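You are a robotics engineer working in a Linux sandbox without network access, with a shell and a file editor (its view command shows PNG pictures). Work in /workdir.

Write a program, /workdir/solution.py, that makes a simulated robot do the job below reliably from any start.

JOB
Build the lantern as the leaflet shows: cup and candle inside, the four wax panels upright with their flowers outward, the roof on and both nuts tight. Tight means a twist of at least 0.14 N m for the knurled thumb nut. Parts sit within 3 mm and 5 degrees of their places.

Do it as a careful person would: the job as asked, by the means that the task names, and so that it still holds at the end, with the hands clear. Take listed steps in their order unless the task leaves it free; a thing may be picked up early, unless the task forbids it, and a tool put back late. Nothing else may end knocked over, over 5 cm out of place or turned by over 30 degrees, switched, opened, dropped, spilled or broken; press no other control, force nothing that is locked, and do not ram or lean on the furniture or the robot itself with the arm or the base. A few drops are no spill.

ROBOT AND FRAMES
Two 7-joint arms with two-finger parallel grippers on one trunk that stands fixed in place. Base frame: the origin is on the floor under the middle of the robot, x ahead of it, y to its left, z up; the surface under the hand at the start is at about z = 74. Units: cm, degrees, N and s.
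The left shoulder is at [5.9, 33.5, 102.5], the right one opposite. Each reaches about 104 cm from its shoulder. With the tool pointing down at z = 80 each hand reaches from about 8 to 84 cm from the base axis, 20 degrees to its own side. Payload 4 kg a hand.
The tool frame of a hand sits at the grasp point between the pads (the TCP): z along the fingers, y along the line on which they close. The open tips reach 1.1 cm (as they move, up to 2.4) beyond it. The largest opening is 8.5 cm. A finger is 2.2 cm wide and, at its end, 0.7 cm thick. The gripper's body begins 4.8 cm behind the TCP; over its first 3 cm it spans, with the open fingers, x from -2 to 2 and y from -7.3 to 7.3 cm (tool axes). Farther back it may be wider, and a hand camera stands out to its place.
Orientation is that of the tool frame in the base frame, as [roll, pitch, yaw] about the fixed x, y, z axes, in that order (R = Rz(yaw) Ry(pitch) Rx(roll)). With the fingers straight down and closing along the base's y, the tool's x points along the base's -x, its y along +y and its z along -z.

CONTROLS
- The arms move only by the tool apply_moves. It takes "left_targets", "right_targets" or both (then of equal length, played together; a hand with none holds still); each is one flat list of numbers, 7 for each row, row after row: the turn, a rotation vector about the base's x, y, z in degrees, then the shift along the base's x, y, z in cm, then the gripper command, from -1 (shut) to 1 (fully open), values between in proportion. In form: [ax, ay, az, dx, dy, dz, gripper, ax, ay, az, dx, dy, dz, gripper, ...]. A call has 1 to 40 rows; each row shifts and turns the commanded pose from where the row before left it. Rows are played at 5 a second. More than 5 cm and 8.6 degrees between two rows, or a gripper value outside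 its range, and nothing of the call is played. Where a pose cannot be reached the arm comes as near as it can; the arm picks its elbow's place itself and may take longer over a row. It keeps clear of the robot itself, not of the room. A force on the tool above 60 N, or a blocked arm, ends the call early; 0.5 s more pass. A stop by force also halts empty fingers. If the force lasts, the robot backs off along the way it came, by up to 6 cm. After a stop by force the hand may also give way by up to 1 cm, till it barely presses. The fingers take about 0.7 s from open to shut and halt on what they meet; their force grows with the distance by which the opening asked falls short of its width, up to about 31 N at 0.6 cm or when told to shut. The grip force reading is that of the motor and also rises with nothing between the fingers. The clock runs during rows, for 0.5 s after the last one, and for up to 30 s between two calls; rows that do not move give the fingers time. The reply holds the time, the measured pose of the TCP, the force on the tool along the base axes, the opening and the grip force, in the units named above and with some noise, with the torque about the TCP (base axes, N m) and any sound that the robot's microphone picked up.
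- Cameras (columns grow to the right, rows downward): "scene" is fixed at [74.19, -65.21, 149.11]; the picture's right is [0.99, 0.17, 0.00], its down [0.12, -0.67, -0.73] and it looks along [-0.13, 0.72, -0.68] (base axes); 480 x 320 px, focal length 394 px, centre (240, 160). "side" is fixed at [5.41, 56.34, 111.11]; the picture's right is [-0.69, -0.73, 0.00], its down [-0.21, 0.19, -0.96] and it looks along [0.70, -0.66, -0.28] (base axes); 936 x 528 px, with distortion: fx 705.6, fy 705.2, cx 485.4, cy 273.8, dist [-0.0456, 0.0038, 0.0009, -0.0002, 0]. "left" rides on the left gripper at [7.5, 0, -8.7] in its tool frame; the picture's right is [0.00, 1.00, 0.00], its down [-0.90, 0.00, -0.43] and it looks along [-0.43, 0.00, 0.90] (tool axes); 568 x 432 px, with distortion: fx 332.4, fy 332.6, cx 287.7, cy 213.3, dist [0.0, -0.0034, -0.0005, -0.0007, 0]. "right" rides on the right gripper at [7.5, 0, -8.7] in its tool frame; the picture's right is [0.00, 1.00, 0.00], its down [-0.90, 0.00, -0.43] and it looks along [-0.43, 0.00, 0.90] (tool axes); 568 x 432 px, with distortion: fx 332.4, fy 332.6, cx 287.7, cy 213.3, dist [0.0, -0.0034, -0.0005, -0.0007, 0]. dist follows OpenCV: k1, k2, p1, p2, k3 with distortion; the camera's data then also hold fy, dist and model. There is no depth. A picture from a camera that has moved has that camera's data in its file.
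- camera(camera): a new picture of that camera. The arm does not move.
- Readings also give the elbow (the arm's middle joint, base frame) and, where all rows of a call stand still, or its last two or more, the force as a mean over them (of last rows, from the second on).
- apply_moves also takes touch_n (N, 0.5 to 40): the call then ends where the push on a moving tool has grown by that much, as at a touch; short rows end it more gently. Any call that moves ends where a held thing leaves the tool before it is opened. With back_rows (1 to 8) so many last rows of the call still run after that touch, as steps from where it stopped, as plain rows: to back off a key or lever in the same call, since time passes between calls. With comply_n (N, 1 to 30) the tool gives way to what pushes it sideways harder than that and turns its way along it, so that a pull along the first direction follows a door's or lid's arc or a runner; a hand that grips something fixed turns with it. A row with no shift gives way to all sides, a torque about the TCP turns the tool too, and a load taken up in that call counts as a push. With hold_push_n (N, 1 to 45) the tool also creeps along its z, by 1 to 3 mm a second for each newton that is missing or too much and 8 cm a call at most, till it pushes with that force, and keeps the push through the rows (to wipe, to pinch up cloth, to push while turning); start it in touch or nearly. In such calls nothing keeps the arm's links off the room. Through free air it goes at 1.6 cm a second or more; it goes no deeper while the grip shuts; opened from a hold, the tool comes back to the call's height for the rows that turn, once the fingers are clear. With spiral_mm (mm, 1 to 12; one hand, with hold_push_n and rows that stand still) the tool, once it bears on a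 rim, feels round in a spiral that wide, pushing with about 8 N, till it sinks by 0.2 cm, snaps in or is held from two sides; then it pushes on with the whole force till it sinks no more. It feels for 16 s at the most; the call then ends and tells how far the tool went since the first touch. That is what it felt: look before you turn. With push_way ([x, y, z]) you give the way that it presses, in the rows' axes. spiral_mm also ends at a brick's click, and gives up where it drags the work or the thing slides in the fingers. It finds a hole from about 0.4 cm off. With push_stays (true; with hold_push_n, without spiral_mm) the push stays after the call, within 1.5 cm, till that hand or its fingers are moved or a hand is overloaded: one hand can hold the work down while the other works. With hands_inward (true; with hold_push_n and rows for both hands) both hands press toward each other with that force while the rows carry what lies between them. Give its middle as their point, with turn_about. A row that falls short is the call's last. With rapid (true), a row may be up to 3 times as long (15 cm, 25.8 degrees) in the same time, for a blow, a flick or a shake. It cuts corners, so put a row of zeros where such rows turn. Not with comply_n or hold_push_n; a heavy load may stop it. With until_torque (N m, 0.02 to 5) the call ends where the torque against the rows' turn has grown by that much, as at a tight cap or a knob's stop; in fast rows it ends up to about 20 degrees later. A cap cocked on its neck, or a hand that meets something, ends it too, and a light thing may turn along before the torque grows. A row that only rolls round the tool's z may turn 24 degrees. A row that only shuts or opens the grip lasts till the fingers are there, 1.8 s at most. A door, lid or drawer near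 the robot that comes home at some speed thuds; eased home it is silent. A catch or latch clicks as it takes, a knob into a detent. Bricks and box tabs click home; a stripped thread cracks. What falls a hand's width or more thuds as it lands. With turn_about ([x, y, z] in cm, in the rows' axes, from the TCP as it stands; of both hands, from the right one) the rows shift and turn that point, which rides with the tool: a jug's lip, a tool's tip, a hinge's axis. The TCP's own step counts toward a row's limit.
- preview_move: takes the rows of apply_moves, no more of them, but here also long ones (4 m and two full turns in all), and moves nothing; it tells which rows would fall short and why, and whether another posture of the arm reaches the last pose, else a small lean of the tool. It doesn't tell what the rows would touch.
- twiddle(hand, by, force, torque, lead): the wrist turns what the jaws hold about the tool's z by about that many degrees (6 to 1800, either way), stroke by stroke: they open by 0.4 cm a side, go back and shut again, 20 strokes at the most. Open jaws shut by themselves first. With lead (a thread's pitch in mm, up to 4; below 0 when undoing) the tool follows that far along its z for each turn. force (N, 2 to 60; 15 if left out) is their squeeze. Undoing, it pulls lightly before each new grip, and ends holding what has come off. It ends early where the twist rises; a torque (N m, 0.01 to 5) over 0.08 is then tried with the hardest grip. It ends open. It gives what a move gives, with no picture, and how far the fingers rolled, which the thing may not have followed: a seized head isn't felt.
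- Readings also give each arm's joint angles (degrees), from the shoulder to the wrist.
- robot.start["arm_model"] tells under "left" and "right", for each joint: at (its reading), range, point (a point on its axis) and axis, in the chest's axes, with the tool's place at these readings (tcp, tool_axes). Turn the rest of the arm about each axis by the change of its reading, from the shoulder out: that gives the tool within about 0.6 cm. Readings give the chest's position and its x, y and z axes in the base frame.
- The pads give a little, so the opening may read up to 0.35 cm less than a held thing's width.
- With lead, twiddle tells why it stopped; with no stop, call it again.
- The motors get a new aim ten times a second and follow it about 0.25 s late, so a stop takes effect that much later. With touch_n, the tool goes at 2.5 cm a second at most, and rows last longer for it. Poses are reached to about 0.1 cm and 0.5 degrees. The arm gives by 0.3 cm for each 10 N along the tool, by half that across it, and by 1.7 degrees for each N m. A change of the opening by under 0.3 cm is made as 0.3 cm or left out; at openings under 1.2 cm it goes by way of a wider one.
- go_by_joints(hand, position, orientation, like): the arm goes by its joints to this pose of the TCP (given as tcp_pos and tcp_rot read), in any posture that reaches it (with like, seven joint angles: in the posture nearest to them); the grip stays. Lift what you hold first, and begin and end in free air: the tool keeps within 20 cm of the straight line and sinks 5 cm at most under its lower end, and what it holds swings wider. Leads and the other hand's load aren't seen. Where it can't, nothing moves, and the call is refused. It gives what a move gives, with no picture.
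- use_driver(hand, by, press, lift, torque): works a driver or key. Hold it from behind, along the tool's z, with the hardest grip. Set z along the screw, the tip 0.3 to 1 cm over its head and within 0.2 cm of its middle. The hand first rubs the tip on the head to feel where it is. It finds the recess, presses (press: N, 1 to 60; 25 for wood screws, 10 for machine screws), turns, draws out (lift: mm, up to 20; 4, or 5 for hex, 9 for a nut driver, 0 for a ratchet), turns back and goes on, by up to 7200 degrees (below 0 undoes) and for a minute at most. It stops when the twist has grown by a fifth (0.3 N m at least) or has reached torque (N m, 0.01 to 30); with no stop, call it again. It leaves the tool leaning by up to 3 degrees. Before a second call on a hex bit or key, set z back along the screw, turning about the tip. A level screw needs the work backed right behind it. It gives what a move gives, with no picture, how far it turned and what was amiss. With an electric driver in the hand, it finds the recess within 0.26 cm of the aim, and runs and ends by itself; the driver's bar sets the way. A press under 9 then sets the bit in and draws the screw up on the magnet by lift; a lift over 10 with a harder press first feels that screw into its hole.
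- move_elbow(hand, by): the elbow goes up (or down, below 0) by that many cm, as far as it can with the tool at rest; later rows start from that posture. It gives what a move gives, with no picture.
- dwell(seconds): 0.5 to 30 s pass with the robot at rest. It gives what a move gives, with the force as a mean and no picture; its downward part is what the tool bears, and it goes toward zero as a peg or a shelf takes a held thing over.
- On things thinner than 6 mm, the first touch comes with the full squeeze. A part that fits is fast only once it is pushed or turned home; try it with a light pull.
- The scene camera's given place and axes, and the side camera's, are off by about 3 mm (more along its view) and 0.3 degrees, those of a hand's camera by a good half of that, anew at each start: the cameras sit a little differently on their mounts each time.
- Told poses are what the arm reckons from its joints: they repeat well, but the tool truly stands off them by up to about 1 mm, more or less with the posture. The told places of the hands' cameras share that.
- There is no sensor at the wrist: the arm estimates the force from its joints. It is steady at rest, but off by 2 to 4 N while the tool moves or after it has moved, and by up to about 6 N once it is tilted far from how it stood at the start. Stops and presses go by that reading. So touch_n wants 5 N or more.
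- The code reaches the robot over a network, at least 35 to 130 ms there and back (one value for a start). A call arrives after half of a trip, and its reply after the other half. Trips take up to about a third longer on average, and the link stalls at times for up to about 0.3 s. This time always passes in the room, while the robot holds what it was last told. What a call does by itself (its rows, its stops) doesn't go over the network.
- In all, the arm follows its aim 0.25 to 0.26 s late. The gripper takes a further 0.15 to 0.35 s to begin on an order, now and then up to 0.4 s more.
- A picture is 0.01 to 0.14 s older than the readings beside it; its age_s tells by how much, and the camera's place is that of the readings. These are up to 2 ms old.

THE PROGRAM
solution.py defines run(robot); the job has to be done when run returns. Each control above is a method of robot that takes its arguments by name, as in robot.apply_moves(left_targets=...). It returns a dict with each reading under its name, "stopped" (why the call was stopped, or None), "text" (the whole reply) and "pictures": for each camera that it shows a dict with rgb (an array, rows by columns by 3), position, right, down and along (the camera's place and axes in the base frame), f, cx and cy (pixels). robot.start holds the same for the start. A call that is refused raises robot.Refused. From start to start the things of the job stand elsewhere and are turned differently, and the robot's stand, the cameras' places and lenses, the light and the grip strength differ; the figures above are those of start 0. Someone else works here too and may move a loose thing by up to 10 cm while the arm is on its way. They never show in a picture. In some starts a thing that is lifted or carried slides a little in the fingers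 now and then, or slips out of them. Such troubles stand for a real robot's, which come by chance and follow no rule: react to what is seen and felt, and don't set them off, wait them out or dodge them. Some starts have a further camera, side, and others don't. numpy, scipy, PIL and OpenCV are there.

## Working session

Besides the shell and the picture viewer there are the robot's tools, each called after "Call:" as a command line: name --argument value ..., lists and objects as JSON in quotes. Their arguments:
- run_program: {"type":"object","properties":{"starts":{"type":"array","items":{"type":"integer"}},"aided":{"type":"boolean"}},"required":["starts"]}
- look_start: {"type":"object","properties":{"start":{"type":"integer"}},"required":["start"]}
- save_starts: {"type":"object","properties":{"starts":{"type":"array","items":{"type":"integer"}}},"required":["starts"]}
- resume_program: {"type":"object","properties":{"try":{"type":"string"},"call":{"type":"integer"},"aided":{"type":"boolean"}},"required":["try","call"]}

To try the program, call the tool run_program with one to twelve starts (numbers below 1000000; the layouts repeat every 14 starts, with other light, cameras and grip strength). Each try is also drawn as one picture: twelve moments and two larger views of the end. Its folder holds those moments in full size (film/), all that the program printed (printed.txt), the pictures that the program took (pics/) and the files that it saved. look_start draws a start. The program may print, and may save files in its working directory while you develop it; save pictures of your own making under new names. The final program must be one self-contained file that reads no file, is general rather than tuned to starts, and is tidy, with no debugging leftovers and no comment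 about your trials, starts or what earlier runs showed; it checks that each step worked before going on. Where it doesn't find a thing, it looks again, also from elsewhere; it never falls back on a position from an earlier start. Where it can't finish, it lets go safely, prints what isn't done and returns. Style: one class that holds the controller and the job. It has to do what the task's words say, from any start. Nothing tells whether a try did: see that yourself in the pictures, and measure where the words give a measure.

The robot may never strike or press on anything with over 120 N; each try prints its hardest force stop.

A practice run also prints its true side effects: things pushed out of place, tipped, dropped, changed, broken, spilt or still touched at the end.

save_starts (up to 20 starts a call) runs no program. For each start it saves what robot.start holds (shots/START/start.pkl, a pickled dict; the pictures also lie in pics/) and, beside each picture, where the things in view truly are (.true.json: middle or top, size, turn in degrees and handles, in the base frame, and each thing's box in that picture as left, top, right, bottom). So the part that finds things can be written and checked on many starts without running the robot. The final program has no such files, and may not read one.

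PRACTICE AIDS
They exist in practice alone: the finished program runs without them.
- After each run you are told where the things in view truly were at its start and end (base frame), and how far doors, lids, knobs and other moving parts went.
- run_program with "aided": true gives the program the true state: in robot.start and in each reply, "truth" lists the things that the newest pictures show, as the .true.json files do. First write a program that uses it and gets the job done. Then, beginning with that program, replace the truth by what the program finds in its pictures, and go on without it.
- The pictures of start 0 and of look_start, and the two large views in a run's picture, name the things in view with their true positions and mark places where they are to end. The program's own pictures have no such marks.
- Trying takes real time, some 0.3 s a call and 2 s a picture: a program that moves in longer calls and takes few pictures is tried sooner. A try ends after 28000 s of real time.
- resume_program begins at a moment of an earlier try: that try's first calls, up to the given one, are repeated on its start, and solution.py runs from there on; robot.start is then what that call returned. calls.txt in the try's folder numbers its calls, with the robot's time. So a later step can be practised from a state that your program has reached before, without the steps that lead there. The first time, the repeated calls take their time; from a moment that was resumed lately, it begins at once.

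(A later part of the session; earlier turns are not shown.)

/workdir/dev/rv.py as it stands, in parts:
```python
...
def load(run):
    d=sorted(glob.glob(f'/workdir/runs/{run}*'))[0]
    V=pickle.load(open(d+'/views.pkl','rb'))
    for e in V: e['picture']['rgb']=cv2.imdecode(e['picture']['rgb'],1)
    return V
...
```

```bash
cd /workdir; sed -n 1,420p src/b_job.py
```

```text
# ---------------------------------------------------------------- the controller and the job

HANDS = ('left', 'right')
WRIST = 30.95           # from the TCP back to the wrist's centre
ARM_REACH = 72.0        # from the shoulder to the wrist's centre, short of a straight arm
SPIN_LIMIT = 160        # of the last joint, less what the elbow's place may add
HIGH = 106.0            # a height of the TCP at which the hand passes over everything
FINGER_PLAY = 0.8       # between a pad and a part as the hand comes down
NUT_PITCH = 1.0         # mm
NUT_TORQUE = 0.22       # N m; the job asks for 0.14
PANELS = ('panel 1', 'panel 2', 'panel 3', 'panel 4')
STEPS = ('cup', 'candle', *PANELS, 'roof', 'nut 1', 'nut 2')

# Where the hands look from, as (hand, distance and bearing from its shoulder, lean), in rounds.
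LOOKOUTS = ((('left', 50, -23, 12), ('left', 70, -18, 25), ('right', 52, 22, 12), ('right', 76, 15, 25)),
            (('left', 48, -48, 5), ('left', 56, -4, 15), ('left', 76, -32, 32), ('right', 46, 45, 5),
             ('right', 62, -3, 20), ('right', 74, 30, 32)))


class Trouble(Exception):
    """A step did not go as it should."""


def kind_of(name):
    return name.split()[0]


def raised(T, height):
    return pose(height * UP) @ T


class LanternBuilder:
    def __init__(self, robot):
        self.robot = robot
        self.readings = dict(robot.start)
        chest = np.array(robot.start['chest position'])
        self.shoulder = {hand: chest + robot.start['arm_model'][hand]['point'][1] for hand in HANDS}
        self.finger_order = {hand: 1.0 for hand in HANDS}
        self.mount = {hand: np.eye(4) for hand in HANDS}
        self.things = {}        # name: what carries it (None, a hand or a thing) and its pose on that
        self.table = None       # half-planes within which there surely is table
        self.done = []

    # ------------------------------------------------------------ the arms

    def order(self, control, **arguments):
        """Calls a control, keeps its readings and tells why it stopped, if it did."""
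        reply = getattr(self.robot, control)(**arguments)
        self.readings.update(reply)
        return reply['stopped']

    def tool(self, hand):
        T = pose(self.readings[hand + '_tcp_pos'])
        T[:3, :3] = Rotation.from_euler('xyz', self.readings[hand + '_tcp_rot'], degrees=True).as_matrix()
        return T

    def opening(self, hand):
        return self.readings[hand + '_gripper_width']

    def azimuth(self, hand, T):
        return bearing(T[:3, 3] - self.shoulder[hand])

    def spin(self, hand, T):
        """About how far the last joint is turned in a pose."""
        return wrap(bearing(T[:3, 0]) - self.azimuth(hand, T))

    def to_wrist(self, hand, T):
        return T[:3, 3] - WRIST * T[:3, 2] - self.shoulder[hand]

    def reaches(self, hand, T):
        return 25 < norm(self.to_wrist(hand, T)) <= ARM_REACH and abs(self.spin(hand, T)) <= SPIN_LIMIT

    def within_reach(self, hand, T):
        """The pose, drawn in toward the shoulder if it lies too far out."""
        wrist = self.to_wrist(hand, T)
        excess = norm(wrist[:2]) - np.sqrt((ARM_REACH + 0.4) ** 2 - wrist[2] ** 2)
        return pose(-max(excess, 0) * toward(bearing(wrist))) @ T

    def rows(self, hand, start, goal, pace, swing=0.0):
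        """Rows from one pose to another, pace cm long at most; swing is their turn about the vertical."""
        shift = goal[:3, 3] - start[:3, 3]
        rest = turn_of(pose(turn=-swing * UP) @ goal @ inv(start))
        count = int(np.ceil(max(norm(shift) / pace, (abs(swing) + norm(rest)) / 8.0, 1)))
        turns = [pose(turn=k / count * swing * UP) @ pose(turn=k / count * rest) for k in range(count + 1)]
        return [[*turn_of(after @ inv(before)), *(shift / count), self.finger_order[hand]]
                for before, after in zip(turns, turns[1:])]

    def still(self, hand, count=1):
        return [[0.0] * 6 + [self.finger_order[hand]]] * count

    def play(self, hand, rows, **options):
        """Plays rows and tells whether a touch that was asked for ended them."""
        for first in range(0, len(rows), 40):
            targets = [float(number) for row in rows[first:first + 40] for number in row]
            stopped = self.order('apply_moves', **{hand + '_targets': targets}, **options)
            if self.load(hand) and self.opening(hand) < PARTS[kind_of(self.load(hand))].width - 0.4:
                del self.things[self.load(hand)]
                raise Trouble('a part slipped out of the fingers')
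            if stopped and 'touch_n' in options:
                return True
            if stopped:
                raise Trouble(stopped)
        return False

    def move(self, hand, goal, pace=2.0, **options):
        return self.play(hand, self.rows(hand, self.tool(hand), goal, pace), **options)

    def set_fingers(self, hand, opening):
        self.finger_order[hand] = min(2 * opening / FULL_OPENING - 1, 1.0)
        self.play(hand, self.still(hand))

    def travel(self, hand, goal, level=None):
        """Goes up to a level, over to the goal and down, turning the way that the last joint allows."""
        start = self.tool(hand)
        level = self.free_level(hand) if level is None else level
        up, over = [self.within_reach(hand, raised(T, max(level - T[2, 3], 0))) for T in (start, goal)]
        joint = self.readings[hand + '_joint angles'][6] * (1 if hand == 'right' else -1)
        spin = joint + wrap(self.spin(hand, up) - joint)
        swing = self.spin(hand, over) - spin + wrap(self.azimuth(hand, over) - self.azimuth(hand, up))
        self.play(hand, self.rows(hand, start, up, 2.5) + self.rows(hand, up, over, 3.5, swing)
                  + self.rows(hand, over, self.within_reach(hand, goal), 2.5) + self.still(hand))

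    def approach(self, hand, goal, point):
        """Comes down to a pose in short steps that take out the arm's error at a point of the tool."""
        self.move(hand, raised(goal, 1.0))
        height = 1.0
        for step in (0.5, 0.3, 0.2, 0.0, 0.0):
            error = put(raised(goal, height), point) - put(self.tool(hand), point)
            if step == 0 and norm(error[:2]) < 0.03:
                break
            self.play(hand, [[0, 0, 0, *(0.7 * error - step * UP), self.finger_order[hand]]])
            height -= step

    def lower(self, hand, stages, force):
        """Goes down by stages of (depth, pace) until something resists; tells whether it did."""
        rows = [row for depth, pace in stages if depth > 0
                for row in self.rows(hand, np.eye(4), pose(-depth * UP), pace)]
        return self.play(hand, rows, touch_n=force)

    def park(self, hand):
        """Puts a hand aside with its elbow up, where it is out of the other hand's way."""
        home = downward((*(self.shoulder[hand][:2] + (41, 0)), HIGH - 2), 0)
        if norm(self.tool(hand)[:3, 3] - home[:3, 3]) > 1:
            self.travel(hand, home, HIGH - 2)
        if abs(self.readings[hand + '_joint angles'][2]) > 10:
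            self.order('go_by_joints', hand=hand, position=home[:3, 3].tolist(), orientation=[180.0, 0.0, 0.0],
                       like=[0.0, 15.0, 0.0, 90.0, 0.0, 75.0, 0.0])

    def take_over(self, hand):
        """Makes room for a hand to work."""
        self.park(HANDS[1 - HANDS.index(hand)])

    # ------------------------------------------------------------ what is known of the things

    def where(self, name):
        if name is None:
            return np.eye(4)
        if name in HANDS:
            return self.tool(name)
        return self.where(self.things[name].carrier) @ self.things[name].local

    def record(self, name, T, carrier=None):
        self.things[name] = Record(carrier=carrier, local=inv(self.where(carrier)) @ T)

    def carried_by(self, carrier):
        return [name for name, thing in self.things.items() if thing.carrier == carrier]

    def load(self, hand):
        return next(iter(self.carried_by(hand)), None)

    def shapes(self, *but):
        return [moved(KINDS[kind_of(name)].shape, self.where(name)) for name in self.things if name not in but]

    def top_of(self, name):
        return self.where(name)[2, 3] + KINDS[kind_of(name)].height

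    def free_level(self, hand):
        """The height of the TCP at which the hand and its load pass over the things on the table."""
        load = self.load(hand)
        below = self.tool(hand)[2, 3] - self.where(load)[2, 3] if load else 2.5
        return max(self.top_of(name) for name in self.things if name not in (load, 'leaflet')) + 2.0 + below

    def clearance(self, tool, opening, obstacles):
        balls = hand_balls(opening)
        return np.min(distance(obstacles, put(tool, balls[:, :3])) - balls[:, 3])

    # ------------------------------------------------------------ looking

    def look(self, hand):
        return make_view(self.robot.camera(camera=hand)['pictures'][hand], self.mount[hand], self.opening(hand))

    def calibrate(self, hand, views):
        """Finds how the hand's camera sits on its mount and corrects the views."""
        mount, support = fit_mount(views)
        if support > 0.3:
            self.mount[hand] = mount
        for view in views:
            view.T = view.tool @ CAMERA @ self.mount[hand]

    def sight(self, views, name, slack, least=0.5, pivot=None):
        """Refines a thing's pose and tells whether it shows about where it is thought to be."""
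        kind = KINDS[kind_of(name)]
        slack = np.array(slack, float) * [1, 1, 1, 1, 1, kind.period > 0]
        match = fit(views, kind.shape, self.where(name), slack, self.shapes(name), pivot)
        if match.support >= least:
            self.record(name, match.T, self.things[name].carrier)
        return match.support >= least

    def find(self, views, name):
        """Searches the whole table for a thing that stands on it."""
        kind = kind_of(name)
        self.things.pop(name, None)
        for score, T in search(views, kind, (66, 0), 46):
            taken = self.things and distance(joined(*self.shapes()), put(T, [[0, 0, 1.0]]))[0] < 0.7
            if score > (0.92 if kind == 'leaflet' else 0.74) and not taken:
                self.record(name, T)
                if kind == 'leaflet' or self.sight(views, name, (1, 1, 0, 0, 0, 5), 0.25):
                    return
                del self.things[name]

    def find_panels(self, views):
        """Finds the panels that stand in the block, and on which side each has its flowers."""
        names = [name for name in PANELS if name not in self.done]
        slots = [self.where('block') @ pose((0, y, SLOT_FLOOR)) for y in SLOTS]
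        colour, z, points = KINDS['panel'].probes[0]
        filled = [T for T in slots if evidence(views, colour, put(T, at_height(points, z))[None]).mean() > 0.5]
        for name, T in zip(names, filled):
            self.record(name, T, 'block')
        for name, T in zip(names, filled):
            (front, front_area), (back, back_area) = [flower_share(views, T, side, self.shapes(name))
                                                      for side in (-1, 1)]
            if max(front_area, back_area) < 100:
                del self.things[name]
            elif (front < 0.08) if front_area > back_area else (back > 0.08):
                self.record(name, T @ pose(turn=180 * UP), 'block')

    def survey(self, views=()):
        """Looks over the table from above, from more places if need be, and finds all that is not yet fitted."""
        views = list(views)
        loose = [name for name in ('leaflet', 'frame', 'block', 'roof', 'cup', 'candle', 'nut 1', 'nut 2')
                 if name not in self.done]
        for lookouts in LOOKOUTS:
            for hand in HANDS:
                self.take_over(hand)
                self.set_fingers(hand, FULL_OPENING)
                own = []
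                for _, reach, angle, lean in (lookout for lookout in lookouts if lookout[0] == hand):
                    place = self.shoulder[hand] + reach * toward(angle)
                    self.travel(hand, downward((*place[:2], HIGH), angle, lean), HIGH)
                    own.append(self.look(hand))
                if self.table is None:
                    self.calibrate(hand, own)
                views += own
            frame = self.things.get('frame')
            self.things = {name: self.things[name] for name in self.things if name in self.done}
            if self.done:
                self.things['frame'] = frame
            for name in loose:
                if name != 'frame' or not (self.done and self.sight(views, name, (1, 1, 0, 0, 0, 5), 0.3)):
                    self.find(views, name)
            if 'block' in self.things:
                self.find_panels(views)
            missing = [name for name in (*loose, *PANELS) if name not in self.things]
            if not missing:
                break
        if self.table is None and len(self.things) > 3:
            corners = np.concatenate([shape.edges[:, 0] for shape in self.shapes()])
            self.table = ConvexHull(corners[corners[:, 2] < TABLE_Z + 1, :2]).equations

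    # ------------------------------------------------------------ planning

    def grips(self, name, leans=(0,)):
        """The poses in which the tool can hold a part."""
        part, T = PARTS[kind_of(name)], self.where(name)
        for lean in leans:
            sine = np.sin(np.radians(lean))
            for hold in part.holds:
                for heading in part.headings:
                    tips = np.r_[hold, part.tips + 0.7 * sine] + 0.55 * (part.top - part.tips) * sine * toward(heading)
                    yield T @ downward(tips, heading, lean) @ pose((0, 0, -tip_reach(part.width)))

    def hover_over(self, name, grip):
        """The pose from which the hand looks at a part before it takes it."""
        part = PARTS[kind_of(name)]
        return grip @ pose((0, 0, part.tips - KINDS[kind_of(name)].height - 3.0))

    def good_grips(self, name, leans=(0,)):
        """(cost, hand, grip) for each grip that a hand reaches without touching other things."""
        obstacles = joined(*self.shapes(name))
        opening = PARTS[kind_of(name)].width + 2 * FINGER_PLAY
        found = []
        for grip in self.grips(name, leans):
            hover = self.hover_over(name, grip)
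            hands = [hand for hand in HANDS if self.reaches(hand, grip) and self.reaches(hand, hover)]
            room = min(self.clearance(T, opening, obstacles) for T in (grip, hover)) if hands else 0
            if room > 0.2:
                found += [(self.strain(hand, grip) + 3 * max(2.0 - room, 0) ** 2 + (180 - tilt_of(grip)) / 5, hand, grip)
                          for hand in hands]
        return found

    def strain(self, hand, T):
        """A cost that grows toward the arm's limits."""
        return (self.spin(hand, T) / 100) ** 2 + (max(norm(self.to_wrist(hand, T)) - 64, 0) / 5) ** 2

    def free_seats(self, name):
        """The poses in the frame that a part may still take."""
        part = PARTS[kind_of(name)]
        filled = [self.things[other].local[:3, 3] for other in self.done if kind_of(other) == kind_of(name)]
        return [seat @ pose(turn=turn * UP) for seat in part.seats for turn in part.turns
                if all(norm(seat[:3, 3] - place) > 2 for place in filled)]

    def serves(self, hand, name, tool):
        """Whether a hand reaches a pose in which it has seated a part, and the way down to it."""
        part = PARTS[kind_of(name)]
        rise = max(part.entry, POST_TOP) + 1.5 - part.seats[0][2, 3]
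        return self.reaches(hand, tool) and self.reaches(hand, raised(tool, rise))

    def ways_to_fit(self, name):
        """(cost, hand, grip, seat) for each way to take a part and seat it with one hand."""
        kind, frame, ways = kind_of(name), self.where('frame'), []
        for cost, hand, grip in self.good_grips(name):
            hold = inv(self.where(name)) @ grip
            heading = bearing(hold[:3, 0])
            if kind == 'roof' and abs(wrap(4 * heading)) > 1:
                continue
            if kind != 'panel':
                hold = pose(turn=-heading * UP) @ hold
            ways += [(cost + self.strain(hand, frame @ seat @ hold), hand, grip, seat)
                     for seat in self.free_seats(name) if self.serves(hand, name, frame @ seat @ hold)]
        return ways

    def crew(self, frame):
        """The hands that can seat every part in a frame that stands so; none if the panels cannot be fitted."""
        hands = [hand for hand in HANDS if norm(frame[:2, 3] - self.shoulder[hand][:2]) <= 63.5]
        panels = [name for name in PANELS if name not in self.done and name in self.things]
        return hands

    def set_downs(self, name, turns):
        """Poses on the table, clear of the other things, where a thing can be set down; with their gaps."""
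        T = self.where(name)
        half = {'frame': 5.7, 'roof': 5.8}.get(name)
        rim = square_ring(half, half, 8) if half else circle(KINDS[kind_of(name)].radius, count=12)
        cover = at_height(np.r_[rim, 0.66 * rim, 0.33 * rim], 0.2)
        grid = np.stack(np.meshgrid(np.arange(25, 90.0), np.arange(-45, 45.0)), -1).reshape(-1, 2)
        grid = grid[np.max(grid @ self.table[:, :2].T + self.table[:, 2], 1) < -0.6 * (half or 2)]
        others = [other for other in self.carried_by(None) if other != name]
        for turn in turns:
            turned = pose(turn=(bearing(T[:3, 0]) + turn) * UP)
            points = at_height(grid, TABLE_Z)[:, None] + put(turned, cover)
            gaps = np.min([self.gaps(other, points) for other in others], (0, 2))
            yield from ((pose((*place, TABLE_Z)) @ turned, gap) for place, gap in zip(grid, gaps) if gap > 1.5)

    def gaps(self, name, points):
        """The distances, seen from above, between points and a thing on the table."""
        x, y, _ = np.moveaxis(put(inv(self.where(name)), points), -1, 0)
        half = {'frame': (5.7, 5.7), 'roof': (5.8, 5.8), 'block': (4.8, 9.2), 'leaflet': (21, 10)}.get(name)
        if half is None:
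            return np.hypot(x, y) - KINDS[kind_of(name)].radius
        y = y - 10 * (name == 'leaflet')
        return np.hypot(np.maximum(abs(x) - half[0], 0), np.maximum(abs(y) - half[1], 0))

    def lift_needed(self, name, goal):
        """How high a thing has to be lifted to pass straight to a goal."""
        start, radius = self.where(name), KINDS[kind_of(name)].radius
        path = np.linspace(start[:3, 3], goal[:3, 3], 12)[1:]
        met = [other for other in self.carried_by(None) if other != name and self.gaps(other, path).min() < radius + 0.5]
        return 1.5 + max([self.top_of(each) - TABLE_Z for other in met for each in (other, *self.carried_by(other))],
                         default=0.0)

    # ------------------------------------------------------------ handling

    def pick(self, hand, name, grip):
        """Looks at a part from close by, takes it and checks that it is between the pads."""
        part = PARTS[kind_of(name)]
        hold = inv(self.where(name)) @ grip
        self.take_over(hand)
        self.travel(hand, self.hover_over(name, grip))
        self.set_fingers(hand, part.width + 2 * FINGER_PLAY)
        if not self.sight([self.look(hand)], name, (0.5, 0.5, 0.03, 0, 0, 2)):
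            raise Trouble(f'the {name} is no longer where it was')
        grip = self.where(name) @ hold
        self.move(hand, self.hover_over(name, grip) @ pose((0, 0, 2.0)))
        if self.move(hand, grip, 0.4, touch_n=8) and norm(self.tool(hand)[:3, 3] - grip[:3, 3]) > 0.3:
            raise Trouble(f'the fingers met something on their way to the {name}')
        self.set_fingers(hand, 0)
        if abs(self.opening(hand) - part.width + 0.1) > 0.3:
            raise Trouble(f'the fingers missed the {name}')
        T = self.where(name)
        off_centre = put(inv(self.tool(hand)), put(T, put(hold, [0, 0, 0])))[1]
        self.record(name, pose(-off_centre * self.tool(hand)[:3, 1]) @ T, hand)

    def release(self, hand, carrier=None):
        """Lets go of the load where it stands and draws the fingers clear of it."""
        name = self.load(hand)
        self.record(name, self.where(name), carrier)
        self.set_fingers(hand, PARTS[kind_of(name)].width + 2 * FINGER_PLAY)
        self.play(hand, self.rows(hand, self.tool(hand), self.hover_over(name, self.tool(hand)), 1.0) + self.still(hand))

    def check_load(self, view, hand):
        """Measures how the load sits between the pads."""
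        name = self.load(hand)
        grip_point = self.tool(hand) @ pose((0, 0, 1.2))
        turn = 0.3 if kind_of(name) == 'panel' else 3
        kind = KINDS[kind_of(name)]
        match = fit([view], kind.shape, self.where(name), (0.3, 0.1, 0.2, 0.3, 1, turn * (kind.period > 0)),
                    self.shapes(name), grip_point)
        if match.support < 0.4:
            raise Trouble(f'the {name} does not sit right in the fingers')
        self.record(name, match.T, hand)

    def shift(self, name, worth):
        """Moves a thing to the free place on the table that is best by worth(pose); None rules a place out."""
        start = self.where(name)
        places = [(worth(T), gap, T) for T, gap in self.set_downs(name, (0, -22, 22, 45) if name in KINDS and KINDS[name].period else (0,))]
        places = sorted([(cost + 3 * max(4.0 - gap, 0) ** 2 + 0.5 * norm(T[:3, 3] - start[:3, 3])
                          + 0.05 * norm(turn_of(T @ inv(start))) + 2 * self.lift_needed(name, T), T)
                         for cost, gap, T in places if cost is not None], key=lambda place: place[0])
        grips = sorted(self.good_grips(name, (0, 10, 20, 30, 40, 50)), key=lambda way: way[0])
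```

```bash
cd /workdir; sed -n 420,530p src/b_job.py; cat dev/harness.py dev/rv.py dev/exp_cal.py dev/truth.py
```

```text
        grips = sorted(self.good_grips(name, (0, 10, 20, 30, 40, 50)), key=lambda way: way[0])
        obstacles = joined(*self.shapes(name))
        opening = PARTS[kind_of(name)].width + 2 * FINGER_PLAY
        for _, goal in places[:200]:
            lift = self.lift_needed(name, goal)
            for _, hand, grip in grips[:12]:
                end = goal @ inv(start) @ grip
                if all(self.reaches(hand, T) for T in (end, raised(end, lift))) and self.clearance(end, opening, obstacles) > 1:
                    self.pick(hand, name, grip)
                    end = goal @ inv(self.things[name].local)
                    self.travel(hand, raised(end, 1.0), end[2, 3] + lift)
                    self.move(hand, raised(end, 0.05), 0.2)
                    self.release(hand)
                    return
        raise Trouble(f'there is no way to bring the {name} within reach')

    def seat(self, hand, name, seat):
        """Carries the load to its seat in the frame and lowers it in; tells how far above the seat it stopped."""
        kind, part = kind_of(name), PARTS[kind_of(name)]
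        rise = max(part.entry, POST_TOP) + 2.0 - seat[2, 3]
        aside = pose((-3.5 if kind == 'roof' else 0, 0, 0))
        self.travel(hand, raised(self.where('frame') @ seat @ inv(self.things[name].local), rise) @ aside)
        view = self.look(hand)
        self.check_load(view, hand)
        if kind == 'nut':
            self.sight_stud(view, seat)
        elif not self.sight([view], 'frame', (0.5, 0.5, 0.15, 0.15, 0.15, 0.5 if kind == 'roof' else 2)):
            raise Trouble('the frame is no longer where it was')
        hold = self.things[name].local
        frame = self.where('frame')
        goal = pose(put(frame, seat[:3, 3]), bearing((frame @ seat)[:3, 0]) * UP) @ inv(hold)
        depth = part.entry - seat[2, 3]
        self.move(hand, raised(goal, rise - 0.3))
        self.approach(hand, raised(goal, depth + 0.3), hold[:3, 3])
        first = min(depth, 0.6)
        self.lower(hand, [(0.3 + first, 0.15), (depth - first - 0.3, 0.4), (min(depth - first, 0.3) + 0.4, 0.12)], 7)
        return (self.tool(hand) @ hold)[2, 3] - put(frame, seat[:3, 3])[2]

    def sight_stud(self, view, seat):
        """Corrects the lantern's place by its roof, and then by the stud of one seat."""
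        before = self.where('roof')
        match = fit([view], KINDS['roof'].shape, before, (0.5, 0.5, 0.1, 0.1, 0.1, 2), self.shapes('roof'))
        if match.support < 0.4:
            raise Trouble('the lantern is no longer where it was')
        self.record('frame', match.T @ inv(before) @ self.where('frame'))
        stud = self.where('frame') @ pose((*seat[:2, 3], 0))
        match = fit([view], STUD, stud, (0.15, 0.15, 0.02, 0, 0, 0), self.shapes('frame'), reaches=(5, 3, 2))
        if match.support > 0.5:
            self.record('frame', match.T @ inv(stud) @ self.where('frame'))

    def turn_holes(self, hand):
        """Finds which corners of the held roof have the holes."""
        self.move(hand, raised(self.tool(hand), 3.0), 1.0)
        view = self.look(hand)
        self.check_load(view, hand)
        roof = self.where('roof')
        contrast = spot_contrast(view, put(roof, at_height(GROOVE * CORNERS, ROOF_PLATE / 2)), 0.12, 0.7)
        if contrast[1::2].max() > contrast[::2].max():
            self.record('roof', roof @ pose(turn=90 * UP), hand)

    def tighten(self, hand, name):
        for _ in range(3):
            self.order('twiddle', hand=hand, by=1800.0, force=20.0, torque=NUT_TORQUE, lead=NUT_PITCH)

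    def install(self, name):
        """Takes a part to its place in the frame."""
        kind = kind_of(name)
        if not self.ways_to_fit(name):
            hands = self.crew(self.where('frame'))
            self.shift(name, lambda T: 0 if any(norm(T[:2, 3] - self.shoulder[hand][:2]) < 67 for hand in hands) else None)
        _, hand, grip, seat = min(self.ways_to_fit(name), key=lambda way: way[0])
        self.pick(hand, name, grip)
        if not KINDS[kind].period:
            self.record(name, pose(self.where(name)[:3, 3], bearing(grip[:3, 0]) * UP), hand)
        if kind == 'roof':
            self.turn_holes(hand)
            tools = [(self.where('frame') @ each @ inv(self.things[name].local), each) for each in self.free_seats(name)]
            seat = min(tools, key=lambda way: self.strain(hand, way[0]))[1]
        gap = self.seat(hand, name, seat)
        if kind == 'nut':
            self.tighten(hand, name)
        self.release(hand, 'frame')
        self.done.append(name)
        self.sight([self.look(hand)], name, (0.2, 0.2, 0.2, 0, 0, 1))

    def ready_frame(self):
        """Moves the frame nearer if no hand can work at all its sides."""
        def worth(T):
            hands = self.crew(T)
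            off_axis = abs(wrap(4 * (bearing(T[:3, 0]) - self.azimuth('left', T)))) / 4
            return None if 'left' not in hands or off_axis < 26 else 6 * (2 - len(hands))

        if worth(self.where('frame')) is None:
            self.shift('frame', worth)

    def build(self):
        for hand in sorted(HANDS, key=lambda hand: abs(self.tool(hand)[1, 3])):
            self.park(hand)
        self.survey()
        self.ready_frame()
        for name in STEPS:
            self.install(name)
        for hand in HANDS:
            self.park(hand)


def run(robot):
    LanternBuilder(robot).build()


# ---- dev harness (not part of the final program)
import pickle, traceback, time as _time
np.set_printoptions(suppress=True, linewidth=200, precision=2)
_LOG = open('log.txt', 'w'); _VIEWS = []; _B = [None]; _N = [0]
_SH={'lantern frame':'frame','candle cup':'cup','votive candle':'candle','flower wax panel':'panel','lantern roof':'roof','knurled thumb nut':'nut','slotted panel block':'block','lantern leaflet':'leaflet'}
def _w(*a):
    print(*a, file=_LOG); _LOG.flush()
def _f(a):
    if isinstance(a, np.ndarray) and a.shape == (4, 4):
        return f'<{a[:3,3]} y{bearing(a[:3,0]):.1f} t{min(tilt_of(a),180-tilt_of(a)):.1f}>'
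    if isinstance(a, Record): return 'rec'
    if isinstance(a, (list, tuple)) and a and isinstance(a[0], Record): return f'{len(a)} recs'
    if isinstance(a, float): return f'{a:.2f}'
    if callable(a): return 'fn'
    return str(a)
_fit0 = fit
def fit(views, shape, T, slack, *a, **k):
    r = _fit0(views, shape, T, slack, *a, **k)
    kind = next((n for n, q in KINDS.items() if q.shape is shape), 'other')
    _w(f'      fit {kind} sup {r.support:.2f} n {r.count} d {r.T[:3,3]-T[:3,3]} r {turn_of(r.T@inv(T))} -> {_f(r.T)}')
    return r
class _Robot:
    def __init__(s, robot): s._r = robot; s.start = robot.start
    def __getattr__(s, name):
        f = getattr(s._r, name)
        if not callable(f) or name == 'Refused': return f
        def g(**k):
            r = f(**k); _N[0] += 1
            if name == 'camera':
                b = _B[0]; tr = r.get('truth') or []
                tr = tr['things'] if isinstance(tr, dict) else tr
                _VIEWS.append(dict(hand=k['camera'], picture=r['pictures'][k['camera']], readings={q: v for q, v in b.readings.items() if q not in ('pictures', 'truth')},
                                   things={n: b.where(n) for n in b.things}, carriers={n: t.carrier for n, t in b.things.items()}, mount=dict(b.mount), truth=tr, call=_N[0]))
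                _w(f'    #{_N[0]} VIEW {len(_VIEWS)-1}', ' '.join(f"{_SH.get(t['name'])}{t['centre']}y{t['yaw']:.0f}" + (f"t{t['tilt']}" if t.get('tilt') else '') for t in tr))
            else:
                h = k.get('hand') or ('left' if 'left_targets' in k else 'right')
                n = len(k.get(h + '_targets', [])) // 7
                if h + '_tcp_pos' in r:
                    _w(f"    #{_N[0]} {name[:5]} {h[0]} n{n} t{r['clock']} p{r[h+'_tcp_pos']} r{r[h+'_tcp_rot']} F{r[h+'_wrist_force']} w{r[h+'_gripper_width']} g{r[h+'_gripper_force']} J3,7 {r[h+'_joint angles'][2]},{r[h+'_joint angles'][6]}", (r['stopped'] or '')[:150])
                extra = [l for l in r['text'].split('\n') if not l.startswith(('left_', 'right_', 'clock', 'chest', 'stopped in row', 'left joints', 'right joints'))]
                if extra: _w('        TEXT', ' | '.join(extra)[:900])
            return r
        return g
def _trace(name):
    f = getattr(LanternBuilder, name)
    def g(self, *a, **k):
        _w(f'  > {name}', *[_f(x) for x in a])
        try: r = f(self, *a, **k)
        except Trouble as e:
            _w(f'  ! {name}: {e}'); raise
        if r is not None and not isinstance(r, (list, Record)): _w(f'  < {name}', _f(r))
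        return r
    setattr(LanternBuilder, name, g)
for _n in ('survey', 'pick', 'shift', 'seat', 'install', 'release', 'tighten', 'ready_frame', 'recover', 'inspect', 'set_down', 'right_up'):
    if hasattr(LanternBuilder, _n): _trace(_n)
def run(robot):
    b = _B[0] = LanternBuilder(_Robot(robot)); t = _time.process_time()
    try: b.build()
    except Exception:
        _w(traceback.format_exc()); print(traceback.format_exc()[-400:])
    _w('END', b.done, 'cpu', _time.process_time() - t, {n: _f(b.where(n)) for n in b.things})
    for v in _VIEWS:
        v['picture'] = dict(v['picture']); v['picture']['rgb'] = cv2.imencode('.png', v['picture']['rgb'])[1]
    pickle.dump(_VIEWS, open('views.pkl', 'wb'))
"""helpers to replay logged views"""
import sys,pickle,json,glob; sys.path.insert(0,'/workdir/dev')
import sol as S
from sol import *
from PIL import Image
np.set_printoptions(suppress=True,linewidth=170,precision=3)
def load(run):
    d=sorted(glob.glob(f'/workdir/runs/{run}*'))[0]
    V=pickle.load(open(d+'/views.pkl','rb'))
    for e in V: e['picture']['rgb']=cv2.imdecode(e['picture']['rgb'],1)
    return V
def view(e,mount=None):
    return make_view(e['picture'],e['mount'][e['hand']] if mount is None else mount,e['readings'][e['hand']+'_gripper_width'])
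def shapes(e,*but): return [moved(KINDS[kind_of(n)].shape,T) for n,T in e['things'].items() if n not in but]
def overlay(v,items,z=2,gain=1.0):
    im=cv2.resize(np.clip(v.rgb*gain,0,255).astype(np.uint8),None,fx=z,fy=z,interpolation=cv2.INTER_CUBIC)
    for shape,around in items:
        l=outline(v,shape,around); e,f=find_edges(v,l,2)
        for p,q,ok in zip(l.pixels,e,f):
            cv2.circle(im,tuple(np.round(((p+.5)*z-.5)*16).astype(int)),16,(0,255,0) if ok and norm(p-q)<.8 else (255,0,0),-1,cv2.LINE_AA,4)
    return im
def crop(im,c,z,w,h):
    u,v=(np.array(c)*z).astype(int); im=np.pad(im,((h,h),(w,w),(0,0))); u=np.clip(u,0,im.shape[1]-2*w); v=np.clip(v,0,im.shape[0]-2*h)
    return im[v+h-h//2:v+h+h//2,u+w-w//2:u+w+w//2]
def sheet(ims,nc,fn='/tmp/a.png',w=1500):
    while len(ims)%nc: ims.append(np.zeros_like(ims[0]))
    im=Image.fromarray(np.vstack([np.hstack(ims[i:i+nc]) for i in range(0,len(ims),nc)]))
    if im.width>w: im=im.resize((w,im.height*w//im.width),Image.LANCZOS)
    im.save(fn)
def raw(V,idx,nc=3,w=1500):
    ims=[]
    for i in idx:
        im=V[i]['picture']['rgb'].copy(); cv2.putText(im,str(i),(4,22),0,.8,(255,255,0),2); ims.append(im)
    sheet(ims,nc,w=w)
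if __name__=='__main__':
    raw(load(sys.argv[1]),[int(a) for a in sys.argv[2].split(',')],int(sys.argv[3]) if len(sys.argv)>3 else 3)

def run(robot):
    b=_B[0]=LanternBuilder(_Robot(robot))
    for hand in sorted(HANDS, key=lambda hand: abs(b.tool(hand)[1, 3])): b.park(hand)
    b.survey()
    F=b.where('frame')
    for hand in HANDS:
        b.take_over(hand); az=b.azimuth(hand,F)
        for z,spins in ((95,(-120,0,120)),(88,(120,0,-120))):
            for s in spins:
                b.travel(hand,downward((*F[:2,3],z),az+s),z); b.look(hand)
        for w in (5,2,0.5):
            b.set_fingers(hand,w); b.play(hand,b.still(hand,2)); b.travel(hand,downward((*(F[:2,3]+(0,-12 if hand=='right' else 0)),97),az+(0 if hand=='right' else 180)*0+60),97); b.look(hand)
        b.set_fingers(hand,8.5)
        for n in ('cup','candle','nut 1'):
            T=b.where(n); az=b.azimuth(hand,T)
            if b.reaches(hand,downward((*T[:2,3],88),az)):
                for s in (-90,90): b.travel(hand,downward((*T[:2,3],87),az+s),88); b.look(hand)
    for v in _VIEWS:
        v['picture'] = dict(v['picture']); v['picture']['rgb'] = cv2.imencode('.png', v['picture']['rgb'])[1]
    pickle.dump(_VIEWS, open('views.pkl', 'wb'))
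import json,pickle,glob,numpy as np
SH={'lantern frame':'frame','candle cup':'cup','votive candle':'candle','flower wax panel':'panel','lantern roof':'roof','knurled thumb nut':'nut','slotted panel block':'block','lantern leaflet':'leaflet'}
def layout(l):
    T={}
    for s in [l]+[k for k in range(100,120) if k%14==l]:
        for f in glob.glob(f'/workdir/shots/{s}/pics/*.true.json'):
            for th in json.load(open(f))['things']: T[(SH[th['name']],tuple(np.round(th['centre'][:2])))]=th
    if l<12:
        for h,n,st,p in pickle.load(open(f'/workdir/runs/006_start{l}/log.pkl','rb')):
            tr=st.get('truth') or []
            for th in (tr['things'] if isinstance(tr,dict) else tr): T[(SH[th['name']],tuple(np.round(th['centre'][:2])))]=th
    return [(k[0],np.array(v['centre']),v['yaw']) for k,v in T.items()]
if __name__=='__main__':
    A={l:layout(l) for l in range(14)}; pickle.dump(A,open('/workdir/dev/layouts.pkl','wb'))
    for l,v in A.items(): print(l,len(v),[(c,y) for k,c,y in v if k=='leaflet'])
```

```bash
cd /workdir; ls runs/009_start2; cat runs/009_start2/log.txt | cut -c1-220 | tail -60
```

```text
calls.txt
film
film.png
log.txt
pics
printed.txt
solution.py
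views.pkl
    #23 VIEW 7 frame[56.0, 0.9, 79.0]y135 cup[62.3, 18.0, 75.1]y93 candle[54.0, -15.1, 76.7]y150 panel[39.8, 2.4, 78.2]y-39 panel[42.8, 6.2, 78.2]y-39 panel[45.8, 9.9, 78.2]y-39 panel[48.8, 13.7, 78.2]y-39 roof[70.8, -4.
    #24 apply l n19 t58.1 p[55.97, 1.06, 87.99] r[-179.9, -0.2, -32.8] F[-1.5, -0.1, 0.4] w8.5 g0.1 J3,7 -9.3,-4.6 
    #25 VIEW 8 frame[56.0, 0.9, 79.0]y135 cup[62.3, 18.0, 75.1]y93 candle[54.0, -15.1, 76.7]y150 panel[39.8, 2.4, 78.2]y-39 panel[42.8, 6.2, 78.2]y-39 panel[45.8, 9.9, 78.2]y-39 panel[48.8, 13.7, 78.2]y-39 roof[70.8, -4.
    #26 apply l n18 t62.3 p[55.97, 0.99, 87.95] r[-180.0, -0.2, -152.5] F[-1.6, -0.5, 0.6] w8.5 g0.0 J3,7 -36.8,101.3 
    #27 VIEW 9 frame[56.0, 0.9, 79.0]y135 cup[62.3, 18.0, 75.1]y93 candle[54.0, -15.1, 76.7]y150 panel[39.8, 2.4, 78.2]y-39 panel[42.8, 6.2, 78.2]y-39 panel[45.8, 9.9, 78.2]y-39 panel[48.8, 13.7, 78.2]y-39 roof[70.8, -4.
    #28 apply l n1 t63.7 p[55.95, 1.0, 87.97] r[180.0, -0.2, -152.4] F[-1.5, -0.9, 0.5] w5.03 g0.0 J3,7 -36.8,101.3 
    #29 apply l n2 t64.7 p[55.96, 1.0, 87.98] r[180.0, -0.2, -152.4] F[-1.4, -0.8, 0.4] w5.03 g0.0 J3,7 -36.8,101.3 
    #30 apply l n29 t71.0 p[55.97, 0.97, 97.06] r[179.9, 0.4, 27.5] F[-0.3, -0.4, -0.3] w5.03 g0.1 J3,7 0.7,-59.5 
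    #31 VIEW 10 frame[56.0, 0.9, 79.0]y135 cup[62.3, 18.0, 75.1]y93 candle[54.0, -15.1, 76.7]y150 panel[39.8, 2.4, 78.2]y-39 panel[42.8, 6.2, 78.2]y-39 panel[45.8, 9.9, 78.2]y-39 panel[48.8, 13.7, 78.2]y-39 roof[70.8, -4
    #32 apply l n1 t72.4 p[55.97, 0.97, 97.06] r[179.9, 0.4, 27.5] F[-0.3, -0.4, -0.4] w2.03 g0.1 J3,7 0.7,-59.4 
    #33 apply l n2 t73.3 p[55.97, 0.97, 97.05] r[179.9, 0.4, 27.5] F[-0.3, -0.5, -0.4] w2.03 g0.0 J3,7 0.7,-59.4 
    #34 apply l n4 t74.7 p[55.93, 1.03, 96.95] r[179.9, -0.1, 27.5] F[-0.7, -0.1, -0.5] w2.03 g0.0 J3,7 0.8,-59.7 
    #35 VIEW 11 frame[56.0, 0.9, 79.0]y135 cup[62.3, 18.0, 75.1]y93 candle[54.0, -15.1, 76.7]y150 panel[39.8, 2.4, 78.2]y-39 panel[42.8, 6.2, 78.2]y-39 panel[45.8, 9.9, 78.2]y-39 panel[48.8, 13.7, 78.2]y-39 roof[70.8, -4
    #36 apply l n1 t75.9 p[55.93, 1.03, 96.96] r[179.9, -0.1, 27.5] F[-0.7, -0.2, -0.5] w0.47 g0.1 J3,7 0.8,-59.7 
    #37 apply l n2 t76.8 p[55.93, 1.03, 96.95] r[179.9, -0.1, 27.5] F[-0.8, -0.1, -0.6] w0.47 g0.0 J3,7 0.8,-59.7 
    #38 apply l n4 t78.2 p[55.96, 0.99, 97.02] r[179.9, -0.1, 27.5] F[-1.8, -1.0, -0.6] w0.47 g0.1 J3,7 0.8,-59.7 
    #39 VIEW 12 frame[56.0, 0.9, 79.0]y135 cup[62.3, 18.0, 75.1]y93 candle[54.0, -15.1, 76.7]y150 panel[39.8, 2.4, 78.2]y-39 panel[42.8, 6.2, 78.2]y-39 panel[45.8, 9.9, 78.2]y-39 panel[48.8, 13.7, 78.2]y-39 roof[70.8, -4
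    #40 apply l n1 t80.2 p[55.96, 0.98, 97.05] r[179.9, -0.1, 27.2] F[-0.7, -0.5, 0.1] w8.46 g0.0 J3,7 0.8,-59.4 
    #41 apply l n20 t84.7 p[62.42, 17.93, 86.98] r[-179.8, 0.2, -104.6] F[0.5, -0.1, -1.4] w8.46 g0.1 J3,7 -30.0,73.3 
    #42 VIEW 13 frame[56.0, 0.9, 79.0]y135 cup[62.3, 18.0, 75.1]y93 candle[54.0, -15.1, 76.7]y150 panel[39.8, 2.4, 78.2]y-39 panel[42.8, 6.2, 78.2]y-39 panel[45.8, 9.9, 78.2]y-39 panel[48.8, 13.7, 78.2]y-39 roof[70.8, -4
    #43 apply l n26 t90.5 p[62.39, 17.98, 87.0] r[179.8, -0.1, 75.1] F[-0.9, -1.1, 0.7] w8.46 g0.1 J3,7 14.1,-82.3 
    #44 VIEW 14 frame[56.0, 0.9, 79.0]y135 cup[62.3, 18.0, 75.1]y93 candle[54.0, -15.1, 76.7]y150 panel[39.8, 2.4, 78.2]y-39 panel[42.8, 6.2, 78.2]y-39 panel[45.8, 9.9, 78.2]y-39 panel[48.8, 13.7, 78.2]y-39 roof[70.8, -4
    #45 apply l n30 t97.2 p[54.06, -14.92, 87.06] r[-179.8, 0.1, -134.9] F[-1.3, -1.2, -0.4] w8.46 g0.1 J3,7 -30.3,80.1 
    #46 VIEW 15 frame[56.0, 0.9, 79.0]y135 cup[62.3, 18.0, 75.1]y93 candle[50.8, -10.6, 76.7]y151 panel[39.8, 2.4, 78.2]y-39 panel[42.8, 6.2, 78.2]y-39 panel[45.8, 9.9, 78.2]y-39 panel[48.8, 13.7, 78.2]y-39 roof[70.8, -4
    #47 apply l n26 t103.0 p[54.04, -14.92, 86.92] r[180.0, -0.1, 45.1] F[-0.2, -0.5, -0.4] w8.46 g0.0 J3,7 -2.1,-90.7 
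    #48 VIEW 16 frame[56.0, 0.9, 79.0]y135 cup[62.3, 18.0, 75.1]y93 candle[49.1, -8.3, 76.7]y151 panel[39.8, 2.4, 78.2]y-39 panel[42.8, 6.2, 78.2]y-39 panel[45.8, 9.9, 78.2]y-39 panel[48.8, 13.7, 78.2]y-39 roof[70.8, -4.
    #49 apply l n21 t107.8 p[59.62, 26.77, 87.03] r[179.9, 0.1, -96.3] F[-1.9, -0.4, 0.0] w8.46 g0.0 J3,7 -36.9,68.1 
    #50 VIEW 17 frame[56.0, 0.9, 79.0]y135 cup[62.3, 18.0, 75.1]y93 candle[49.1, -8.3, 76.7]y151 panel[39.8, 2.4, 78.2]y-39 panel[42.8, 6.2, 78.2]y-39 panel[45.8, 9.9, 78.2]y-39 panel[48.8, 13.7, 78.2]y-39 roof[70.8, -4.
    #51 apply l n26 t113.6 p[59.63, 27.06, 86.98] r[179.9, 0.0, 83.8] F[-1.2, 0.2, 0.9] w8.46 g0.1 J3,7 7.9,-85.4 
    #52 VIEW 18 frame[56.0, 0.9, 79.0]y135 cup[62.3, 18.0, 75.1]y93 candle[49.1, -8.3, 76.7]y151 panel[39.8, 2.4, 78.2]y-39 panel[42.8, 6.2, 78.2]y-39 panel[45.8, 9.9, 78.2]y-39 panel[48.8, 13.7, 78.2]y-39 roof[70.8, -4.
    #53 apply l n20 t118.3 p[47.45, 32.66, 104.05] r[-179.7, -0.2, -0.1] F[-1.4, 0.2, 0.8] w8.46 g0.1 J3,7 -6.5,-2.3 
    #54 apply r n14 t121.6 p[55.92, 0.96, 95.01] r[-179.7, 0.2, -85.4] F[0.2, -0.1, 0.8] w8.5 g0.0 J3,7 15.5,-113.0 
    #55 VIEW 19 frame[56.0, 0.9, 79.0]y135 cup[62.3, 18.0, 75.1]y93 candle[49.1, -8.3, 76.7]y151 panel[39.8, 2.4, 78.2]y-39 panel[42.8, 6.2, 78.2]y-39 panel[45.8, 9.9, 78.2]y-39 panel[48.8, 13.7, 78.2]y-39 roof[70.8, -4.
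    #56 apply r n19 t126.0 p[55.97, 1.03, 95.0] r[179.6, 0.0, 34.3] F[0.8, -0.4, 3.6] w8.5 g0.2 J3,7 -10.6,-4.5 
    #57 VIEW 20 frame[56.0, 0.9, 79.0]y135 cup[62.3, 18.0, 75.1]y93 candle[49.1, -8.3, 76.7]y151 panel[39.8, 2.4, 78.2]y-39 panel[42.8, 6.2, 78.2]y-39 panel[45.8, 9.9, 78.2]y-39 panel[48.8, 13.7, 78.2]y-39 roof[70.8, -4.
    #58 apply r n19 t130.4 p[55.95, 0.98, 94.98] r[-179.9, 0.0, 154.6] F[1.8, -0.5, 2.9] w8.5 g0.0 J3,7 -36.1,105.5 
    #59 VIEW 21 frame[56.0, 0.9, 79.0]y135 cup[62.3, 18.0, 75.1]y93 candle[49.1, -8.3, 76.7]y151 panel[39.8, 2.4, 78.2]y-39 panel[42.8, 6.2, 78.2]y-39 panel[45.8, 9.9, 78.2]y-39 panel[48.8, 13.7, 78.2]y-39 roof[70.8, -4.
    #60 apply r n5 t132.0 p[55.98, 0.97, 88.04] r[-179.9, 0.0, 154.6] F[-1.3, -0.5, 2.5] w8.5 g0.0 J3,7 -34.8,103.4 
    #61 VIEW 22 frame[56.0, 0.9, 79.0]y135 cup[62.3, 18.0, 75.1]y93 candle[49.1, -8.3, 76.7]y151 panel[39.8, 2.4, 78.2]y-39 panel[42.8, 6.2, 78.2]y-39 panel[45.8, 9.9, 78.2]y-39 panel[48.8, 13.7, 78.2]y-39 roof[70.8, -4.
    #62 apply r n19 t136.5 p[55.94, 0.99, 88.03] r[-179.8, -0.1, 34.9] F[-1.1, -0.5, 2.7] w8.5 g0.0 J3,7 -7.3,-2.6 
    #63 VIEW 23 frame[56.0, 0.9, 79.0]y135 cup[62.3, 18.0, 75.1]y93 candle[49.1, -8.3, 76.7]y151 panel[39.8, 2.4, 78.2]y-39 panel[42.8, 6.2, 78.2]y-39 panel[45.8, 9.9, 78.2]y-39 panel[48.8, 13.7, 78.2]y-39 roof[70.8, -4.
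    #64 apply r n19 t140.9 p[55.97, 1.03, 88.0] r[-180.0, -0.1, -85.3] F[-1.0, -1.4, 3.1] w8.5 g0.0 J3,7 21.2,-109.0 
    #65 VIEW 24 frame[56.0, 0.9, 79.0]y135 cup[62.3, 18.0, 75.1]y93 candle[49.1, -8.3, 76.7]y151 panel[39.8, 2.4, 78.2]y-39 panel[42.8, 6.2, 78.2]y-39 panel[45.8, 9.9, 78.2]y-39 panel[48.8, 13.7, 78.2]y-39 roof[70.8, -4.
    #66 apply r n1 t142.1 p[55.97, 1.03, 87.99] r[-180.0, -0.1, -85.3] F[-1.1, -1.5, 3.0] w5.03 g0.1 J3,7 21.2,-109.0 
    #67 apply r n2 t143.0 p[55.97, 1.03, 88.0] r[-180.0, -0.1, -85.3] F[-1.1, -1.3, 3.0] w5.03 g0.1 J3,7 21.2,-109.0 
    #68 apply r n29 t149.4 p[55.94, -10.99, 97.04] r[179.7, 0.2, 94.4] F[-0.7, 1.9, 5.1] w5.03 g0.0 J3,7 -19.5,61.9 
    #69 VIEW 25 frame[56.0, 0.9, 79.0]y135 cup[62.3, 18.0, 75.1]y93 candle[49.1, -8.3, 76.7]y151 panel[39.8, 2.4, 78.2]y-39 panel[42.8, 6.2, 78.2]y-39 panel[45.8, 9.9, 78.2]y-39 panel[48.8, 13.7, 78.2]y-39 roof[70.8, -4.
    #70 apply r n1 t150.6 p[55.94, -10.98, 97.03] r[179.7, 0.2, 94.4] F[-0.8, 1.9, 5.1] w2.03 g0.1 J3,7 -19.5,61.8 
    #71 apply r n2 t151.5 p[55.94, -10.98, 97.04] r[179.7, 0.2, 94.4] F[-0.7, 2.0, 5.1] w2.03 g0.0 J3,7 -19.5,61.8 
    #72 apply r n4 t152.9 p[55.96, -10.97, 96.95] r[180.0, -0.3, 94.4] F[0.7, 0.4, 4.1] w2.03 g0.0 J3,7 -19.7,62.2 
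    #73 VIEW 26 frame[56.0, 0.9, 79.0]y135 cup[62.3, 18.0, 75.1]y93 candle[49.1, -8.3, 76.7]y151 panel[39.8, 2.4, 78.2]y-39 panel[42.8, 6.2, 78.2]y-39 panel[45.8, 9.9, 78.2]y-39 panel[48.8, 13.7, 78.2]y-39 roof[70.8, -4.
    #74 apply r n1 t154.1 p[55.96, -10.97, 96.96] r[179.9, -0.3, 94.4] F[0.7, 0.4, 4.1] w0.43 g0.1 J3,7 -19.7,62.2 
    #75 apply r n2 t155.0 p[55.96, -10.97, 96.95] r[179.9, -0.3, 94.4] F[0.7, 0.5, 4.1] w0.43 g0.1 J3,7 -19.7,62.2 
    #76 apply r n4 t156.4 p[55.96, -10.99, 97.04] r[-179.6, 0.0, 94.9] F[-0.5, 0.6, 1.9] w0.43 g0.0 J3,7 -19.7,62.7 
    #77 VIEW 27 frame[56.0, 0.9, 79.0]y135 cup[62.3, 18.0, 75.1]y93 candle[49.1, -8.3, 76.7]y151 panel[39.8, 2.4, 78.2]y-39 panel[42.8, 6.2, 78.2]y-39 panel[45.8, 9.9, 78.2]y-39 panel[48.8, 13.7, 78.2]y-39 roof[70.8, -4.
    #78 apply r n1 t158.4 p[55.96, -10.99, 97.05] r[-179.6, 0.0, 94.9] F[-0.5, 0.5, 1.9] w8.46 g0.1 J3,7 -19.7,62.7 
    #79 apply r n24 t163.7 p[54.09, -15.0, 86.94] r[179.6, 0.1, -68.9] F[0.2, -0.2, 5.2] w8.46 g0.1 J3,7 20.1,-77.1 
    #80 VIEW 28 frame[56.0, 0.9, 79.0]y135 cup[62.3, 18.0, 75.1]y93 candle[49.1, -8.3, 76.7]y151 panel[39.8, 2.4, 78.2]y-39 panel[42.8, 6.2, 78.2]y-39 panel[45.8, 9.9, 78.2]y-39 panel[48.8, 13.7, 78.2]y-39 roof[70.8, -4.
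    #81 apply r n26 t169.5 p[53.87, -15.07, 87.04] r[-179.8, 0.0, 111.0] F[0.2, -0.4, 0.5] w8.46 g0.1 J3,7 -26.6,74.4 
    #82 VIEW 29 frame[56.0, 0.9, 79.0]y135 cup[62.3, 18.0, 75.1]y93 candle[49.1, -8.3, 76.7]y151 panel[39.8, 2.4, 78.2]y-39 panel[42.8, 6.2, 78.2]y-39 panel[45.8, 9.9, 78.2]y-39 panel[48.8, 13.7, 78.2]y-39 roof[70.8, -4.
```

```bash
cd /workdir/dev; python rv.py 009_start3 4,5,6,7,8,9,10,11,12 3; python - <<'E'
from rv import *
for r in ('009_start2','009_start3','009_start6','009_start16'):
    V=load(r); print(r,len(V),''.join(e['hand'][0] for e in V)); print([ (t['centre'],t['yaw']) for t in V[4]['truth'] if 'frame' in t['name']], V[4]['things']['frame'][:3,3])
print(V[4]['truth'][0])
E
```

```text
009_start2 30 llrrlllllllllllllllrrrrrrrrrrr
[([56.0, 0.9, 79.0], 135.0)] [55.958  0.991 74.   ]
009_start3 34 llrrlllrrrlllllllllllrrrrrrrrrrrrr
[([60.0, 0.0, 79.0], -58.0)] [60.144 -0.023 74.   ]
009_start6 36 llrrlllrrrlllllllllllrrrrrrrrrrrrrrr
[([59.8, 3.0, 79.0], -142.0)] [60.078  3.055 74.   ]
009_start16 30 llrrlllllllllllllllrrrrrrrrrrr
[([56.0, 0.9, 79.0], 135.0)] [55.988  0.972 74.   ]
{'name': 'lantern frame', 'centre': [56.0, 0.9, 79.0], 'size': [11.4, 11.4, 10.0], 'yaw': 135.0, 'tilt': 0, 'foot_top_z': [74.0, 84.0]}
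```

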